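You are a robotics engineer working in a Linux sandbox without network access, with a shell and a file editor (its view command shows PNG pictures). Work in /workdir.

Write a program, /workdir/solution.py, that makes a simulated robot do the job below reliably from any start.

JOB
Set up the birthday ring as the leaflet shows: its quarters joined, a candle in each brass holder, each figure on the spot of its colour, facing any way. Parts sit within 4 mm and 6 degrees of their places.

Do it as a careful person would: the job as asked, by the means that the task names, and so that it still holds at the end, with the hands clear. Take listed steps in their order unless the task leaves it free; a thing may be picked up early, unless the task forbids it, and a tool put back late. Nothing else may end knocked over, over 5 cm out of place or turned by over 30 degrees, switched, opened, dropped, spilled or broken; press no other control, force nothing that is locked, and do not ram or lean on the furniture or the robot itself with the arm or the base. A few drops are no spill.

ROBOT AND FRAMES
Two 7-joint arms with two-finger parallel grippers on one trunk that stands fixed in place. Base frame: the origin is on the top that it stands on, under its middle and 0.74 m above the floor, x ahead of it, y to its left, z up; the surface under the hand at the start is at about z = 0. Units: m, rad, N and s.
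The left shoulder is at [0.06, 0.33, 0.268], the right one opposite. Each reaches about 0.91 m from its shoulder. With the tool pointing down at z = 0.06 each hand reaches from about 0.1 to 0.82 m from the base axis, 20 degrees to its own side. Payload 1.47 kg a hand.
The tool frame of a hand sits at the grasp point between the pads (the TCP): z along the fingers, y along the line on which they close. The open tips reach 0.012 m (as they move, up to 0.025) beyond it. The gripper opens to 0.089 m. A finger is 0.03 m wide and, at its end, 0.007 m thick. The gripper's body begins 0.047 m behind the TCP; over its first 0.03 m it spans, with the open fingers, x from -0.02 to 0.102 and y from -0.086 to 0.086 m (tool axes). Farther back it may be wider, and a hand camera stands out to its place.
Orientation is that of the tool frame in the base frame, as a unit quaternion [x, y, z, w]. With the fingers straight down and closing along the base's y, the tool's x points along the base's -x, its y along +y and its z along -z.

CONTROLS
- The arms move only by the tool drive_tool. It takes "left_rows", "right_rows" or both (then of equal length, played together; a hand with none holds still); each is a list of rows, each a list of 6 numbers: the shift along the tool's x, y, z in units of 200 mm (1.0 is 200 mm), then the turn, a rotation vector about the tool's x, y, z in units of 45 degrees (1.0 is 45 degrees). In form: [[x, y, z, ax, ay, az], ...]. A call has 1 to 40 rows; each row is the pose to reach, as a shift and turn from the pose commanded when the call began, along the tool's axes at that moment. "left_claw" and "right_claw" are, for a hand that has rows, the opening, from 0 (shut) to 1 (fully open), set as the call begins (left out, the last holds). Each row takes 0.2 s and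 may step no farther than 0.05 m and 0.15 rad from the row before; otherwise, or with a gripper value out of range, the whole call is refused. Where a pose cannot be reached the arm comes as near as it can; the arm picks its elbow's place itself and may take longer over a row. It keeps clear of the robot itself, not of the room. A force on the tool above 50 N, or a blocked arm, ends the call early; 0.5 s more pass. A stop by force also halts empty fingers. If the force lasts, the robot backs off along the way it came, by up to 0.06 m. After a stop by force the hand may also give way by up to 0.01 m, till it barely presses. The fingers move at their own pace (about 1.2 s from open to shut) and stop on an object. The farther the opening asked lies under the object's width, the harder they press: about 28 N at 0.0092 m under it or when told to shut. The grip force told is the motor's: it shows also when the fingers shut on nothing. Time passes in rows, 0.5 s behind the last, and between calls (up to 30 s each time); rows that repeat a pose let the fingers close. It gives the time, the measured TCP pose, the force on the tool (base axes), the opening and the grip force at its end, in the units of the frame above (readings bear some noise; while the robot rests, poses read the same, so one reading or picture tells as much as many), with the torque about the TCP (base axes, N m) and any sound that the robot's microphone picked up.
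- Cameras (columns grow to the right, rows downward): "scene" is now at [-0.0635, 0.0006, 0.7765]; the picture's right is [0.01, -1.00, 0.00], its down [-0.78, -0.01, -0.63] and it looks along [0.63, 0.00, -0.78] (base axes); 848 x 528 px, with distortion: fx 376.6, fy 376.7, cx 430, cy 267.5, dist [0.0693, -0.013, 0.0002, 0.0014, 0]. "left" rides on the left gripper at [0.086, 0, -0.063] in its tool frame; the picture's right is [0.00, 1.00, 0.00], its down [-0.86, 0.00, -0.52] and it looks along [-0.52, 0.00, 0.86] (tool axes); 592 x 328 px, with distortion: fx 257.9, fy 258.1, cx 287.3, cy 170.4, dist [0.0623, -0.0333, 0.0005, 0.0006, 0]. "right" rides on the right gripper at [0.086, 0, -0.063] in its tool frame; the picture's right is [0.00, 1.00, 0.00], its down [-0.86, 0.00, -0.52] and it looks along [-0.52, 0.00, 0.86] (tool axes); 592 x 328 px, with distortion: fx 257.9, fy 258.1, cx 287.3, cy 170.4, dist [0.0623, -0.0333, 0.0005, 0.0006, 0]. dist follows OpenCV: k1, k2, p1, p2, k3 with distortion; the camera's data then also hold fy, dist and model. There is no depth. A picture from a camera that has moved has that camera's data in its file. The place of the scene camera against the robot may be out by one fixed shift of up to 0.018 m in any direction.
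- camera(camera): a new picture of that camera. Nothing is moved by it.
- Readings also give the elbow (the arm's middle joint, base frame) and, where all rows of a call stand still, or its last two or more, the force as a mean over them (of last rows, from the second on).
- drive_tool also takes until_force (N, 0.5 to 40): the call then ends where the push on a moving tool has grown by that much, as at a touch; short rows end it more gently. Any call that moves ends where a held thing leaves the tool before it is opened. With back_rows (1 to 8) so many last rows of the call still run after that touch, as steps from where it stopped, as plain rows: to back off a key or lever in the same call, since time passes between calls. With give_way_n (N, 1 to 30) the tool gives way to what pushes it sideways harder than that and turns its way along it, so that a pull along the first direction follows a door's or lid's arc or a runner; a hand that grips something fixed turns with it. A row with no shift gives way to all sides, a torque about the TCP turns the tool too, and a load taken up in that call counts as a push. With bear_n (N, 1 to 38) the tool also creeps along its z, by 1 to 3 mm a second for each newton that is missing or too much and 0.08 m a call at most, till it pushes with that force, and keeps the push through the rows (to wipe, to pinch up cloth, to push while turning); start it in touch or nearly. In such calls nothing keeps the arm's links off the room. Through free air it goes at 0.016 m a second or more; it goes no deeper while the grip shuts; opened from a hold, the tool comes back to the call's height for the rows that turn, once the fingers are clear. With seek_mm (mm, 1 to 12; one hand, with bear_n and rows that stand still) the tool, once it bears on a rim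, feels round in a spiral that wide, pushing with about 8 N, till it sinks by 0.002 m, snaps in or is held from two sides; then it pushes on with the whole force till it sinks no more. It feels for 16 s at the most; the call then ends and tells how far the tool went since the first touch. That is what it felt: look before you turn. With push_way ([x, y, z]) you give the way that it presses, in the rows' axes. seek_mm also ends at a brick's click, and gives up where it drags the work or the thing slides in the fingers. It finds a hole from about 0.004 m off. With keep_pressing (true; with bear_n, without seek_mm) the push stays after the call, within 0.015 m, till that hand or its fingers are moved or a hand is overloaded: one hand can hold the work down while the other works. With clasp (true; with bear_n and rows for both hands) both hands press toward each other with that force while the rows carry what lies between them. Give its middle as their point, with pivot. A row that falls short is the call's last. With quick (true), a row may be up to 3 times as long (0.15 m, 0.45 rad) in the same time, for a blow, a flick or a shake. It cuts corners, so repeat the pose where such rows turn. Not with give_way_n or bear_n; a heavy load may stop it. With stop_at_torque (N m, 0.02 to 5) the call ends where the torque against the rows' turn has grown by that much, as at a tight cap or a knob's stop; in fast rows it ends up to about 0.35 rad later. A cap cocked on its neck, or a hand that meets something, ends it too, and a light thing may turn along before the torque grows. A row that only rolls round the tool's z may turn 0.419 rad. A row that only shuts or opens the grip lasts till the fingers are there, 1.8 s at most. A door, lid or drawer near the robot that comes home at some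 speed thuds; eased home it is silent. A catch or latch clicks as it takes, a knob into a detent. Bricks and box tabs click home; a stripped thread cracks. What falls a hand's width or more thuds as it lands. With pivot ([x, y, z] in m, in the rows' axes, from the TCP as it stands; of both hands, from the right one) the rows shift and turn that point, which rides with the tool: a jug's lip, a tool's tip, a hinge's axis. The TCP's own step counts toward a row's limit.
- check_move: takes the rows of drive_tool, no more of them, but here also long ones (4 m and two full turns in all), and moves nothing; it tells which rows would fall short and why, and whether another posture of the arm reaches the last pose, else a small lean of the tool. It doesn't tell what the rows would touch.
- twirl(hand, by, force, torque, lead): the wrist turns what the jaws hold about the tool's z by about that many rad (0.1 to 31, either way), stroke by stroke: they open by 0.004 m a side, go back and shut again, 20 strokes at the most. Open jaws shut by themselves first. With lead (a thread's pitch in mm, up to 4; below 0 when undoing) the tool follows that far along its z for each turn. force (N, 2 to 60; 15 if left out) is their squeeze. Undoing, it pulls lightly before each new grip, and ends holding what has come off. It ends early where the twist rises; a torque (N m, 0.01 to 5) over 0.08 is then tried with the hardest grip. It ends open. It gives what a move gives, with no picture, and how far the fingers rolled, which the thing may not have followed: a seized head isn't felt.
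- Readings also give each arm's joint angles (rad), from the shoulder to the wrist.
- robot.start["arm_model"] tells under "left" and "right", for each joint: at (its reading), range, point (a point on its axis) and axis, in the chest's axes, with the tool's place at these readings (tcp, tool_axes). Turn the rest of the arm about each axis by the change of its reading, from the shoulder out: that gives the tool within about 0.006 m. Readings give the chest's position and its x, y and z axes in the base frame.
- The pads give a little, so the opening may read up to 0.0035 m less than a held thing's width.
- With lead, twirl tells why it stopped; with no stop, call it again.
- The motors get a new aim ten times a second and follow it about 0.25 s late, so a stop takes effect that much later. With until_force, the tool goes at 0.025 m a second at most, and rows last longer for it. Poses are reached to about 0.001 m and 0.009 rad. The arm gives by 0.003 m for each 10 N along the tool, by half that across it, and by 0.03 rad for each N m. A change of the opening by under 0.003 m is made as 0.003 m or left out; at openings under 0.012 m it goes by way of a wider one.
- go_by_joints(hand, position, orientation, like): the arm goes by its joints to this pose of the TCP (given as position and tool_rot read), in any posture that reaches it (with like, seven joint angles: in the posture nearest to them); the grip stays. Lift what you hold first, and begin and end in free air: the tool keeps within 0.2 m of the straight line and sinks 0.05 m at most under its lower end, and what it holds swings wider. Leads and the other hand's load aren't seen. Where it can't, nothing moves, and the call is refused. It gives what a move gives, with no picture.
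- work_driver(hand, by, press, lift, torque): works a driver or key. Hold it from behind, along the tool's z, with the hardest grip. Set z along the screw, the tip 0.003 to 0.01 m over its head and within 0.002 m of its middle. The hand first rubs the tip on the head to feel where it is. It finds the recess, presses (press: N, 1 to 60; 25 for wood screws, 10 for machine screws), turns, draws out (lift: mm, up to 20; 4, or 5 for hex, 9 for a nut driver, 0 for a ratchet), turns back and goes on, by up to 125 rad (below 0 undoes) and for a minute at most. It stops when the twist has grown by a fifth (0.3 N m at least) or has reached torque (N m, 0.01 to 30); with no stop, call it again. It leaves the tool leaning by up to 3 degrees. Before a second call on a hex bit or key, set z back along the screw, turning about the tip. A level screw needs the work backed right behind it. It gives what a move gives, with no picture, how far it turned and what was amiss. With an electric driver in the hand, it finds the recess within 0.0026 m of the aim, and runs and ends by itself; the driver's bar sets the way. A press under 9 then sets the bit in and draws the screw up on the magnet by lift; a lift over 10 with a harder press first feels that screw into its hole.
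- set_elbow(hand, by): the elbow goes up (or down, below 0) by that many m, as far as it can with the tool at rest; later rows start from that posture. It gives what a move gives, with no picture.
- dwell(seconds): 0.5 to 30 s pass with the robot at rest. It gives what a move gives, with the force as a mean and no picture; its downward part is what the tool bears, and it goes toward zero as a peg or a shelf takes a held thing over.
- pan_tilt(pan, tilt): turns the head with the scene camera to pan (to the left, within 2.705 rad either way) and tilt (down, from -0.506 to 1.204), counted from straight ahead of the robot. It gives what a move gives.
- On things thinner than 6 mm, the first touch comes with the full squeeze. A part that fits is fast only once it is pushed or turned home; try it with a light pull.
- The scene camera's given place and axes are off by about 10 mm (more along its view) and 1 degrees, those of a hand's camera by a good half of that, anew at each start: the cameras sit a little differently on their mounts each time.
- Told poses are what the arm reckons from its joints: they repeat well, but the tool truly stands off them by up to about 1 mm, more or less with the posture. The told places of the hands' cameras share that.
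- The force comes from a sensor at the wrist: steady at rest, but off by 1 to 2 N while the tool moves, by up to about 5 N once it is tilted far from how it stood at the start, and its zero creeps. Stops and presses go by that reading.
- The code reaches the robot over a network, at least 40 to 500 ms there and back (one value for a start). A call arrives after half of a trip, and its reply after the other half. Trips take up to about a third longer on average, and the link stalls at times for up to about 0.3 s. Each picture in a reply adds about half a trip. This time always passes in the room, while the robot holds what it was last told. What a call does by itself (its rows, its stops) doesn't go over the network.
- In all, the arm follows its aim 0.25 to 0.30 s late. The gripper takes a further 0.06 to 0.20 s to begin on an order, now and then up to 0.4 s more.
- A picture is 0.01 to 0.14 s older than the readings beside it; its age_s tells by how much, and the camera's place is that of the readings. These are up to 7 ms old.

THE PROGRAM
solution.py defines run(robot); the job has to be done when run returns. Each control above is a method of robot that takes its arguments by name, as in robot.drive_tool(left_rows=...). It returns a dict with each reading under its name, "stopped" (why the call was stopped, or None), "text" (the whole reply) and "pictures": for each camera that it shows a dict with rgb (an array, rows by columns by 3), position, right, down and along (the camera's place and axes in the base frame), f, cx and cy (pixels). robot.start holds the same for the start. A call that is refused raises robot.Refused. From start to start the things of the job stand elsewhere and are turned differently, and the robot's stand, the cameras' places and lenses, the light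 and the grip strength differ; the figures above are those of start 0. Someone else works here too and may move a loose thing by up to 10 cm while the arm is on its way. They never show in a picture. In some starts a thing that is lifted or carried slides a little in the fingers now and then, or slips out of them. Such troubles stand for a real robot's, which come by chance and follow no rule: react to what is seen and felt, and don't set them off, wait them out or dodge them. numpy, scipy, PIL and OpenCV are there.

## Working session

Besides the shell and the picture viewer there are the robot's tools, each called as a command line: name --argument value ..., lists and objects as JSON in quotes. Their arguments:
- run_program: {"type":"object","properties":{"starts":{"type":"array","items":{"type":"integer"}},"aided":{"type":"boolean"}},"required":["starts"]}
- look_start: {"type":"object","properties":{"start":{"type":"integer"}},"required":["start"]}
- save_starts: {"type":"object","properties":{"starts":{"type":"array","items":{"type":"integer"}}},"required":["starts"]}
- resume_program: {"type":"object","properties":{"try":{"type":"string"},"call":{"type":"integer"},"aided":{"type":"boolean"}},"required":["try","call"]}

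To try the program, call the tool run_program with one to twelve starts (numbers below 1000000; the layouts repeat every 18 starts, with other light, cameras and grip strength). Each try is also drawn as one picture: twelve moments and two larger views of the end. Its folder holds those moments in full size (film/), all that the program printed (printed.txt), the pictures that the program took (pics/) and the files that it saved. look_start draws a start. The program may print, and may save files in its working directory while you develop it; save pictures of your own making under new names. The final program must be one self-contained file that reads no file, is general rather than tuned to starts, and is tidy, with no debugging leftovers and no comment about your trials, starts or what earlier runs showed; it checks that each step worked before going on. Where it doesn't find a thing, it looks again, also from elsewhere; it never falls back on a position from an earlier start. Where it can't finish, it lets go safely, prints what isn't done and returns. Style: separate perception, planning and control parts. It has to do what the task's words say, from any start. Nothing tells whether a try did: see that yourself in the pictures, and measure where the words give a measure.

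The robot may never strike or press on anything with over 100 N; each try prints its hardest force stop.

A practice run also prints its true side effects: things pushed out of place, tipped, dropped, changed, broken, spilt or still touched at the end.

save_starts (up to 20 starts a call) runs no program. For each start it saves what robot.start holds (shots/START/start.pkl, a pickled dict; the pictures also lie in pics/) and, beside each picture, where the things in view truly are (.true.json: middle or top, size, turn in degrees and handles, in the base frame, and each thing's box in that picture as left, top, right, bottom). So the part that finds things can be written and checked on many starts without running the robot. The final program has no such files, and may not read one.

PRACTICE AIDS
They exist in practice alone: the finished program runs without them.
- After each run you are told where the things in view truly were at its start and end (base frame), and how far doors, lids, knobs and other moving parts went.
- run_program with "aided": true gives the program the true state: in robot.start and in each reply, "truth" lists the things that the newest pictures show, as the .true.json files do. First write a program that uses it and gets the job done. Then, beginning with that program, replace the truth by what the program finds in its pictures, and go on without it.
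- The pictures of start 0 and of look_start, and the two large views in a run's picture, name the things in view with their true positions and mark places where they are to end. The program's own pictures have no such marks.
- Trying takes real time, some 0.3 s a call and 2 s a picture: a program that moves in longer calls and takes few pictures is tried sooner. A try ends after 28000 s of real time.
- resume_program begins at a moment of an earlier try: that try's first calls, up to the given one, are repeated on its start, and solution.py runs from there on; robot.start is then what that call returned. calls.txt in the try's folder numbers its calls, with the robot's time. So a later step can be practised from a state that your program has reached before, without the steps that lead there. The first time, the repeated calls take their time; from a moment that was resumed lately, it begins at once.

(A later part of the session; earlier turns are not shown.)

View /workdir/v/a.png

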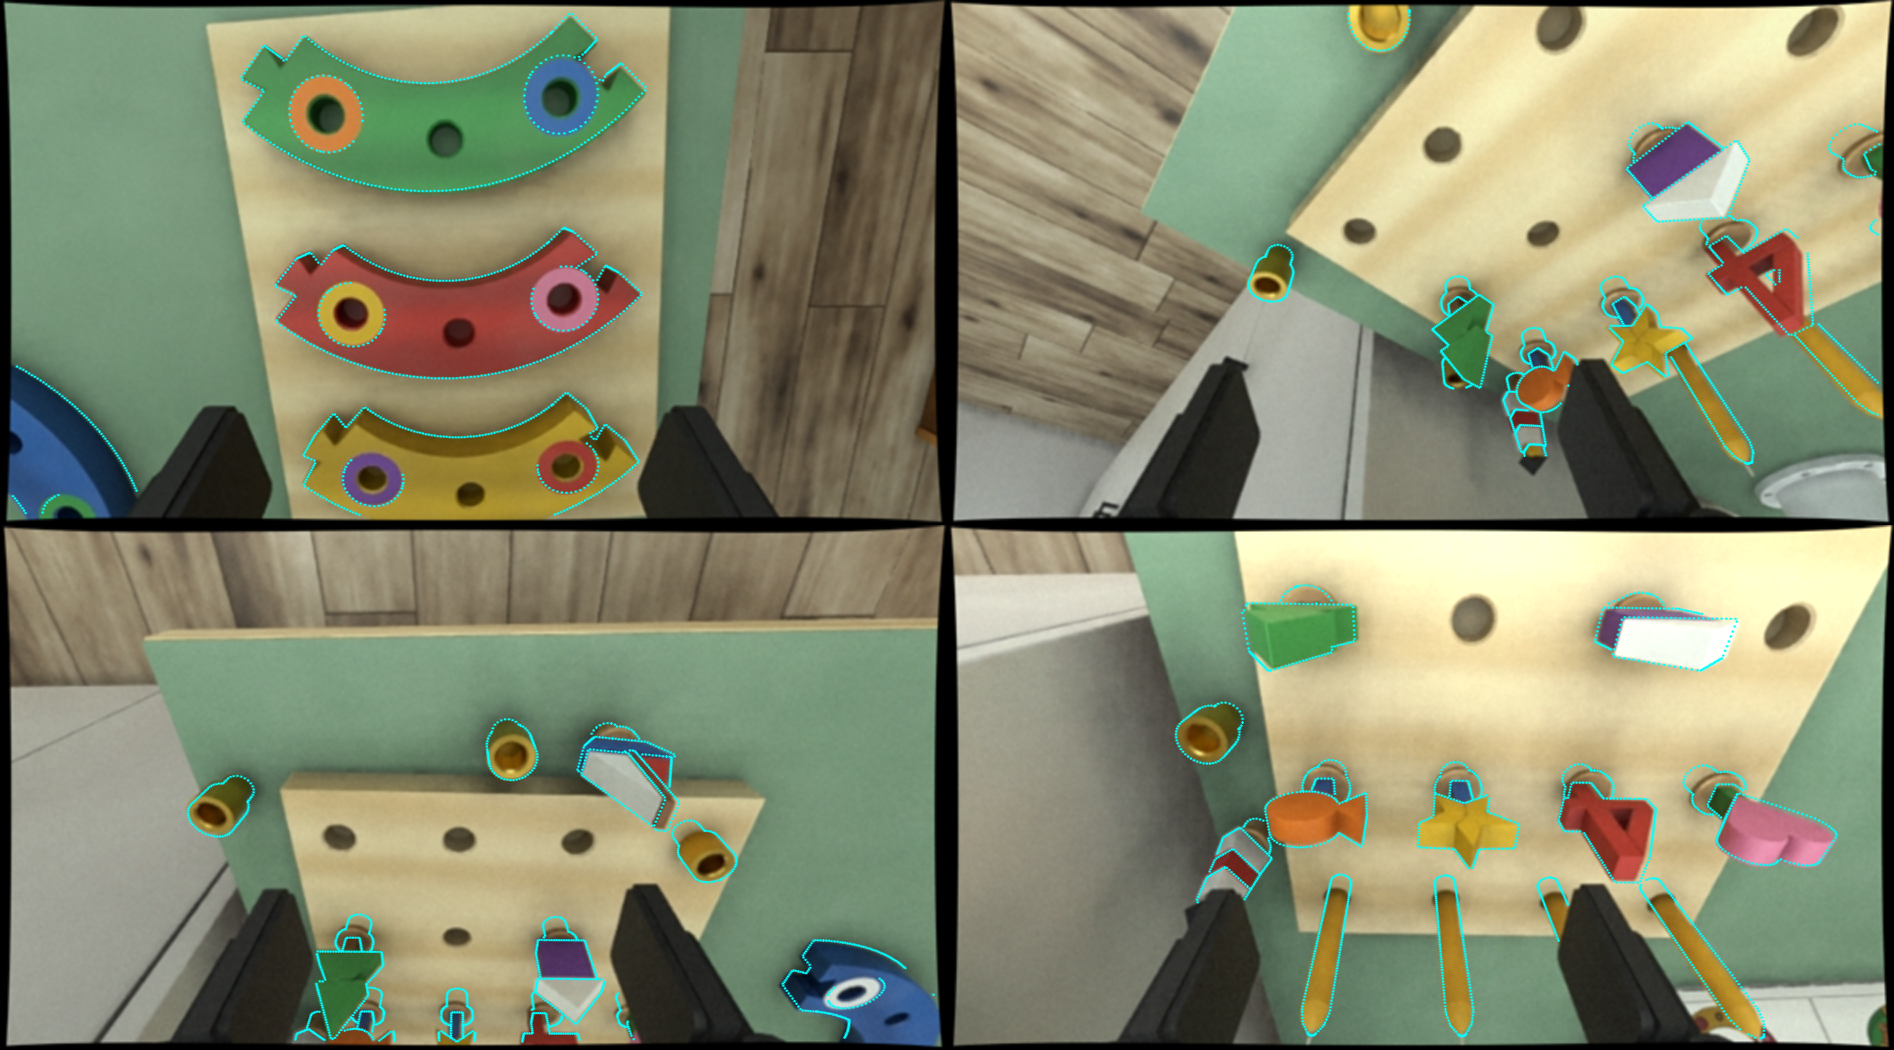

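```bash
cd /workdir; ls; wc -l src/*; cat src/a_head.py src/b_geom.py
```

```text
boot.py
build.py
cal0.pkl
cal0.py
cal1.pkl
cal1.py
core.py
dev.py
dv.py
meas.py
mont.py
pics
runs
shots
solution.py
src
start0
util.py
v
   21 src/a_head.py
  420 src/b_geom.py
   35 src/c_colours.py
  232 src/d_view.py
  708 total
"""Sets up the wooden birthday ring in the order of its leaflet.

The file has five parts: geometry (models of the parts and of the robot),
perception (colours, pose fitting, search), planning (grasps, free space, the
ring's site), control (guarded moves, pick, insert) and the job itself.
Lengths are in metres and angles in radians, but outlines are given in mm.
"""
import itertools
from dataclasses import dataclass, field
from functools import lru_cache

import cv2
import numpy as np
from scipy import ndimage
from scipy.spatial import ConvexHull
from scipy.spatial.transform import Rotation

MM = 1e-3
DEG = np.pi / 180
UP = np.array([0.0, 0.0, 1.0])


# =============================================================================
# Geometry: poses
# =============================================================================

def rotation(vector):
    """Rotation matrix of a rotation vector."""
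    return cv2.Rodrigues(np.asarray(vector, float))[0]


def rotation_vector(matrix):
    return Rotation.from_matrix(matrix).as_rotvec()


def rot_x(angle):
    return rotation([angle, 0, 0])


def rot_y(angle):
    return rotation([0, angle, 0])


def rot_z(angle):
    return rotation([0, 0, angle])


def pose(position=(0, 0, 0), axes=None):
    """A 4 x 4 pose from a position and a rotation matrix."""
    result = np.eye(4)
    result[:3, 3] = position
    if axes is not None:
        result[:3, :3] = axes
    return result


def inverse(T):
    return pose(-T[:3, :3].T @ T[:3, 3], T[:3, :3].T)


def apply(T, points):
    return np.asarray(points) @ T[:3, :3].T + T[:3, 3]


def shifted(T, shift):
    return pose(T[:3, 3] + shift, T[:3, :3])


def turned(T, vector, about):
    """The pose turned by a rotation vector about a point."""
    turn = rotation(vector)
    return pose(about + turn @ (T[:3, 3] - about), turn @ T[:3, :3])


def unit(vector):
    vector = np.asarray(vector, float)
    return vector / (np.linalg.norm(vector, axis=-1, keepdims=True) + 1e-12)


def wrap(angle):
    return (angle + np.pi) % (2 * np.pi) - np.pi


def swing(start, end):
    """The shortest rotation vector that takes one direction to another."""
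    axis = np.cross(start, end)
    if np.linalg.norm(axis) < 1e-9 and np.dot(start, end) < 0:
        return np.pi * unit(np.cross(start, [0.6, 0.8, 0.1]))
    return unit(axis) * np.arctan2(np.linalg.norm(axis), np.dot(start, end))


def tilt_of(T):
    """The angle between a part's axis and the vertical."""
    return np.arccos(np.clip(T[2, 2], -1, 1))


def yaw_of(T):
    return np.arctan2(T[1, 0], T[0, 0])


def polar(radius, angle):
    return np.array([radius * np.cos(angle), radius * np.sin(angle), 0.0])


def tool_axes(azimuth, lean=(0, 0, 0)):
    """Fingers down and the camera towards the azimuth, then leant by a level rotation vector."""
    return rotation(lean) @ rot_z(azimuth) @ np.diag([1.0, -1.0, -1.0])


def azimuth_and_lean(T):
    """The inverse of tool_axes."""
    lean = swing(-UP, T[:3, 2])
    return yaw_of(rotation(-lean) @ T[:3, :3]), lean


# =============================================================================
# Geometry: shapes as unions of convex solids
# =============================================================================

MATERIALS = ("red", "green", "blue", "yellow", "orange", "pink", "purple", "white", "brass",
             "wax", "brown", "wood", "board", "table", "floor", "grey", "black", "hole")
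MATERIAL = {name: index for index, name in enumerate(MATERIALS)}


class Shape:
    """Convex solids, each given as (material, corners in mm), with samples of edges and faces."""

    def __init__(self, solids, spacing=1.5 * MM):
        hulls = [ConvexHull(np.array(corners, float) * MM) for _, corners in solids]
        planes = [np.unique(hull.equations.round(7), axis=0) for hull in hulls]
        self.materials = np.array([MATERIAL[material] for material, _ in solids])
        self.planes = np.concatenate(planes)
        self.first_plane = np.cumsum([0] + [len(block) for block in planes[:-1]])
        self.solid_corners = [hull.points[hull.vertices] for hull in hulls]
        self.corners = np.concatenate(self.solid_corners)
        self.middle = (self.corners.min(0) + self.corners.max(0)) / 2
        self.radius = np.linalg.norm(self.corners - self.middle, axis=1).max()
        self._sample_edges(hulls, spacing)
        self._sample_faces(hulls, 2 * spacing)

    def _sample_edges(self, hulls, spacing):
        rows = []
        for index, hull in enumerate(hulls):
            normals = hull.equations[:, :3]
            for face, side in itertools.product(range(len(normals)), range(3)):
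                other = hull.neighbors[face, side]
                if other < face or normals[face] @ normals[other] > 0.9999:
                    continue
                a, b = hull.points[np.delete(hull.simplices[face], side)]
                count = max(1, round(np.linalg.norm(b - a) / spacing))
                for share in (np.arange(count) + 0.5) / count:
                    rows.append([*(a + share * (b - a)), *unit(b - a),
                                 *normals[face], *normals[other], index])
        rows = np.array(rows)
        points, first, second = rows[:, :3], rows[:, 6:9], rows[:, 9:12]
        material = self.materials[rows[:, 12].astype(int)]
        seam = np.zeros(len(rows), bool)
        for probe in (points + 2e-5 * (first - second), points + 2e-5 * (second - first)):
            seam |= ((self.solid_distances(probe) < 0)
                     & (self.materials == material[:, None])).any(1)
        self.edge_points, self.edge_tangents = points[~seam], rows[~seam, 3:6]
        self.edge_normals = first[~seam], second[~seam]
        self.edge_materials = material[~seam]

    def _sample_faces(self, hulls, spacing):
        corners = np.concatenate([hull.points[hull.simplices] for hull in hulls])
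        normals = np.concatenate([hull.equations[:, :3] for hull in hulls])
        materials = np.repeat(self.materials, [len(hull.simplices) for hull in hulls])
        sides = corners[:, 1:] - corners[:, :1]
        areas = np.cumsum(np.linalg.norm(np.cross(sides[:, 0], sides[:, 1]), axis=1) / 2)
        steps = np.arange(0.5, areas[-1] / spacing ** 2)
        face = np.searchsorted(areas, steps * spacing ** 2)
        shares = np.outer(steps, [0.754877666, 0.569840291]) % 1
        shares = np.where(shares.sum(1, keepdims=True) > 1, 1 - shares, shares)
        points = corners[face, 0] + np.einsum("nk,nkd->nd", shares, sides[face])
        bare = self.solid_distances(points + 2e-5 * normals[face]).min(1) > 0
        self.face_points, self.face_normals = points[bare], normals[face][bare]
        self.face_materials = materials[face][bare]

    def solid_distances(self, points):
        """For each point and solid a lower bound of their distance, negative inside."""
        heights = points @ self.planes[:, :3].T + self.planes[:, 3]
        return np.maximum.reduceat(heights, self.first_plane, axis=1)

    def cast(self, origin, directions):
        """For rays in the shape's frame: where each enters (inf if it misses) and the material."""
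        slope = (directions @ self.planes[:, :3].T).astype(np.float32)
        height = (self.planes[:, :3] @ origin + self.planes[:, 3]).astype(np.float32)
        slope[slope == 0] = 1e-12
        reach = -height / slope
        enter = np.maximum.reduceat(np.where(slope < 0, reach, 0), self.first_plane, axis=1)
        leave = np.minimum.reduceat(np.where(slope > 0, reach, np.inf), self.first_plane, axis=1)
        enter[enter >= leave] = np.inf
        depth = enter.min(1)
        return depth, np.where(np.isfinite(depth), self.materials[enter.argmin(1)], -1)


def circle(radius, middle=(0, 0), count=24):
    angles = np.arange(count) * 2 * np.pi / count
    return np.c_[np.cos(angles), np.sin(angles)] * radius + middle


def prism(outline, low, high):
    return [(x, y, z) for x, y in outline for z in (low, high)]


def box(xs, ys, zs):
    return list(itertools.product(xs, ys, zs))


def cutout(outline):
    """A piece of a figure: an outline in x and z, as thick as the figures are."""
    return [(x, y, z) for x, z in outline for y in (-6, 6)]


def taper(low, low_half_width, high, high_half_width):
    return cutout([(-low_half_width, low), (low_half_width, low),
                   (-high_half_width, high), (high_half_width, high)])


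# =============================================================================
# Geometry: the parts of the birthday ring
# =============================================================================

RING_INNER, RING_MIDDLE, RING_OUTER = 85.6 * MM, 110 * MM, 134.4 * MM
RING_HEIGHT = 20 * MM
PEG_LENGTH = 14 * MM
HOLDER_HEIGHT = 29 * MM
CANDLE_SEAT = 15 * MM
FIGURE_THICKNESS = 12 * MM

# Each quarter's place in the ring, and the spots beside its tenon and beside its socket.
QUARTERS = {"blue": (0, "green", "white"), "red": (90 * DEG, "yellow", "pink"),
            "green": (-90 * DEG, "orange", "blue"), "yellow": (180 * DEG, "purple", "red")}
# The colour of each figure's spot, in the order of the leaflet.
FIGURES = {"star": "yellow", "boat": "blue", "tree": "green", "lighthouse": "white",
           "house": "purple", "four": "red", "heart": "pink", "fish": "orange"}


def quarter_solids(colour):
    """A quarter about the ring's centre, with x through its middle and the tenon at -45 degrees."""
    def arc(radius, degrees):
        return polar(radius / MM, degrees * DEG)[:2]

    def at_end(degrees, outline):
        return [rot_z(degrees * DEG)[:2, :2] @ point for point in outline]

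    inner, outer = RING_INNER / MM, RING_OUTER / MM
    bounds = np.linspace(-41, 37, 17)
    slices = [[arc(RING_INNER, degrees), arc(RING_OUTER, degrees)] for degrees in bounds]
    outlines = [first + second for first, second in zip(slices, slices[1:])]
    socket_floor = at_end(45, [(inner - 0.9, -12.3), (outer - 0.5, -12.3)])
    outlines += [
        slices[0] + at_end(-45, [(inner, 0.6), (outer, 0.6)]),
        at_end(-45, [(103.6, 0.6), (116.4, 0.6), (119.3, -10.7), (100.7, -10.7)]),
        slices[-1] + socket_floor,
        socket_floor[:1] + at_end(45, [(inner, -0.6), (102.4, -0.6), (99.3, -12.3)]),
        socket_floor[1:] + at_end(45, [(outer, -0.6), (117.6, -0.6), (120.7, -12.3)])]
    solids = [(colour, prism(outline, 0, 20)) for outline in outlines]
    for degrees, spot in zip((-30, 30), QUARTERS[colour][1:]):
        solids.append((spot, prism(circle(17, arc(RING_MIDDLE, degrees), 40), 19, 20.05)))
    for degrees in (-30, 0, 30):
        solids.append(("hole", prism(circle(9, arc(RING_MIDDLE, degrees)), 19, 20.1)))
    return solids


def figure_solids(name):
    """A figure over the foot of its peg, with x along its width."""
    def star_point(angle):
        corners = [(0, 0), (8.6, -36 * DEG), (20.6, 0), (8.6, 36 * DEG)]
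        return cutout([polar(radius, angle + off)[:2] + (0, 45.5) for radius, off in corners])

    def heart_half(side):
        return cutout([*circle(10.5, (8.3 * side, 50)), (0, 25.2)])

    def stem(colour, height):
        return colour, box((-4, 4), (-5.9, 5.9), (17, height))

    bodies = {
        "star": [stem("blue", 38)] + [("yellow", star_point((90 + 72 * k) * DEG)) for k in range(5)],
        "boat": [("blue", taper(17, 12, 29, 20)), ("brown", taper(29, 2, 71, 2)),
                 ("red", cutout([(-2, 32), (-17, 32), (-2, 63)])),
                 ("white", cutout([(2, 32), (19, 32), (2, 69)]))],
        "tree": [stem("brown", 27), ("green", taper(27, 18.6, 46, 7)),
                 ("green", taper(46, 13.4, 71, 0))],
        "lighthouse": [("white", taper(17, 12, 32, 9.6)), ("red", taper(32, 9.6, 44, 8.3)),
                       ("white", taper(44, 8.3, 58, 6.8)), ("yellow", taper(58, 5, 66, 5)),
                       ("black", taper(66, 8, 75, 0))],
        "house": [("purple", taper(17, 14, 43, 14)), ("white", taper(43, 18.4, 61, 0))],
        "four": [("red", box((-9.8, -0.8), (-6, 6), (17, 71))), ("red", taper(31, 18, 39, 18)),
                 ("red", cutout([(-0.8, 71), (-0.8, 56.5), (10, 39), (18, 39)]))],
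        "heart": [stem("green", 31), ("pink", heart_half(-1)), ("pink", heart_half(1))],
        "fish": [stem("blue", 31), ("orange", cutout(circle((14.7, 12), (-5.3, 41)))),
                 ("orange", cutout([(7, 41), (20, 29.5), (20, 52.5)]))]}
    return [("wood", prism(circle(7.3), 0, 14)), ("wood", prism(circle(11), 14, 17))] + bodies[name]


def round_solids(name):
    """A holder or a candle over its foot."""
    if name == "holder":
        return [("brass", prism(circle(7.3), 0, 14)), ("brass", prism(circle(10.5), 14, 29)),
                ("hole", prism(circle(6.8), 28, 29.05))]
    return [("wax", prism(circle(6), 0, 80) + prism(circle(4.6), 80, 85.5)
             + prism(circle(1.5), 80, 90))]


@lru_cache(maxsize=None)
def shape_of(kind):
    if kind in QUARTERS:
        return Shape(quarter_solids(kind), 2 * MM)
    return Shape(figure_solids(kind) if kind in FIGURES else round_solids(kind))


@dataclass(eq=False)
class Part:
    """A part of the set: its kind, its pose (None while it is lost) and whether it is in place."""
    kind: str
    T: np.ndarray = None
    placed: bool = False

    @property
    def shape(self):
        return shape_of(self.kind)

    @property
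    def middle(self):
        return apply(self.T, self.shape.middle)

    @property
    def upright(self):
        return tilt_of(self.T) < 20 * DEG


# =============================================================================
# Geometry: the robot
# =============================================================================

MAX_GAP = 0.0888
PAD_HALF_WIDTH = 15.5 * MM


def fingertip_reach(gap):
    """How far the fingertips lie beyond the TCP; the linkage swings them out as they close."""
    return 0.012 + 0.055 * (np.sqrt(1 - ((gap / 2 - 0.009) / 0.055) ** 2) - 0.764)


@lru_cache(maxsize=None)
def hand_shape(gap_mm, fingers_only=False):
    """The gripper, its camera and the flange in the tool frame, at an opening in whole mm."""
    tip, half = fingertip_reach(gap_mm * MM) / MM, gap_mm / 2
    solids = []
    for side in (-1, 1):
        def slab(half_width, outline):
            return [(x, side * y, z) for x in (-half_width, half_width) for y, z in outline]

        pad = [(half, tip - 39), (half + 7, tip - 39), (half, tip - 2), (half + 7, tip - 2)]
        solids += [slab(15.5, pad) + slab(13.5, [(half, tip), (half + 7, tip)]),
                   slab(8.5, [(half + y, tip - z) for y in (7, 13.5) for z in (8, 42)]),
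                   slab(15, [(half + 1, tip - 39), (half + 16, tip - 39), (half + 18, tip - 46),
                             (min(half + 20, 45), -50), (min(half + 2, 30), -50)])]
        if not fingers_only:
            elbow = min(half + 51, half * 0.75 + 55)
            solids.append(slab(10, [(half + 16, tip - 42), (half + 33, tip - 58), (half + 10, -50),
                                    (elbow, -37 - 0.013 * half ** 2), (elbow, -48 - 0.011 * half ** 2),
                                    (50, -62 - 0.55 * half)]))
    if not fingers_only:
        def section(back, front, half_width, z):
            return [(x, y * side, z) for side in (-1, 1) for x, y in (
                (back, half_width - 14), (back + 10, half_width),
                (front - 10, half_width), (front, half_width - 14))]

        solids += [section(-22, 30, 47, -46) + section(-25, 33, 54, -56)
                   + section(-33, 36, 52, -105) + section(-39, 39, 45, -152),
                   box((-61, -25), (-18, 18), (-121, -81)),
                   [(x, y, z) for x, z in ((71, -78), (90, -99), (112, -86), (100, -64), (86, -66))
                    for y in (-16, 16)],
                   [(x, y, z) for x, z in ((35, -127), (35, -112), (80, -82), (86, -94))
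                    for y in (-7, 7)],
                   prism(circle(41, count=12), -200, -150), box((-12, 12), (-55, 55), (-177, -152))]
    return Shape([("black", corners) for corners in solids], 5 * MM)


class Kinematics:
    """One arm's joints, from the model that the robot tells."""

    def __init__(self, model, chest):
        self.zero = np.array(model["at"])
        self.limits = np.array(model["range"])
        self.points = np.array(model["point"]) + chest
        self.axes = unit(model["axis"])
        self.tool = pose(np.array(model["tcp"]) + chest,
                         Rotation.from_matrix(np.array(model["tool_axes"]).T).as_matrix())
        self.shoulder = self.points[0]

    def forward(self, joints):
        """The tool's pose, and a point on each joint's axis and that axis."""
        turn, shift = np.eye(3), np.zeros(3)
        points, axes = np.empty((7, 3)), np.empty((7, 3))
        for index, change in enumerate(joints - self.zero):
            points[index], axes[index] = turn @ self.points[index] + shift, turn @ self.axes[index]
            turn = turn @ rotation(self.axes[index] * change)
            shift = points[index] - turn @ self.points[index]
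        return pose(shift, turn) @ self.tool, points, axes

    def heading(self, position):
        return np.arctan2(*(position - self.shoulder)[1::-1])

    def solve(self, T, joints, rounds=30):
        """Joints near the given ones that reach the pose with the elbow upright, or None."""
        joints = np.array(joints, float)
        for _ in range(rounds):
            reached, points, axes = self.forward(joints)
            turn = cv2.Rodrigues(T[:3, :3] @ reached[:3, :3].T)[0].ravel()
            error = np.r_[T[:3, 3] - reached[:3, 3], 0.3 * turn]
            if np.abs(error).max() < 3e-4:
                return joints
            jacobian = np.c_[np.cross(axes, reached[:3, 3] - points), 0.3 * axes].T
            jacobian[:, 2] *= 0.3
            step = jacobian.T @ np.linalg.solve(jacobian @ jacobian.T + 2e-4 * np.eye(6), error)
            step[2] *= 0.3
            joints += step * min(1, 0.5 / np.abs(step).max())
        return None

    def posture(self, T):
        """The plain, elbow-up joints for a pose, or None where they come near a limit."""
        heading = self.heading(T[:3, 3])
        azimuth, lean = azimuth_and_lean(T)
        sense = np.sign(self.axes[0, 2])
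        roll = wrap(azimuth - heading)
        joints = np.array([sense * heading, 0.3, 0, 1.9, 0, 0.95, -sense * roll])
        steps = 1 + int(np.linalg.norm(lean) / (20 * DEG))
        for share in np.arange(1, steps + 1) / steps:
            axes = tool_axes(azimuth, share * lean)
            # The wrist's place is kept while the tool is leant, so that no step is out of reach.
            position = T[:3, 3] + 0.25 * (axes[:, 2] - T[:3, 2])
            joints = self.solve(pose(position, axes), joints)
            if joints is None:
                return None
        room = np.minimum(joints - self.limits[:, 0], self.limits[:, 1] - joints)
        return joints if room.min() > 0.25 and joints[3] > 0.72 else None
```

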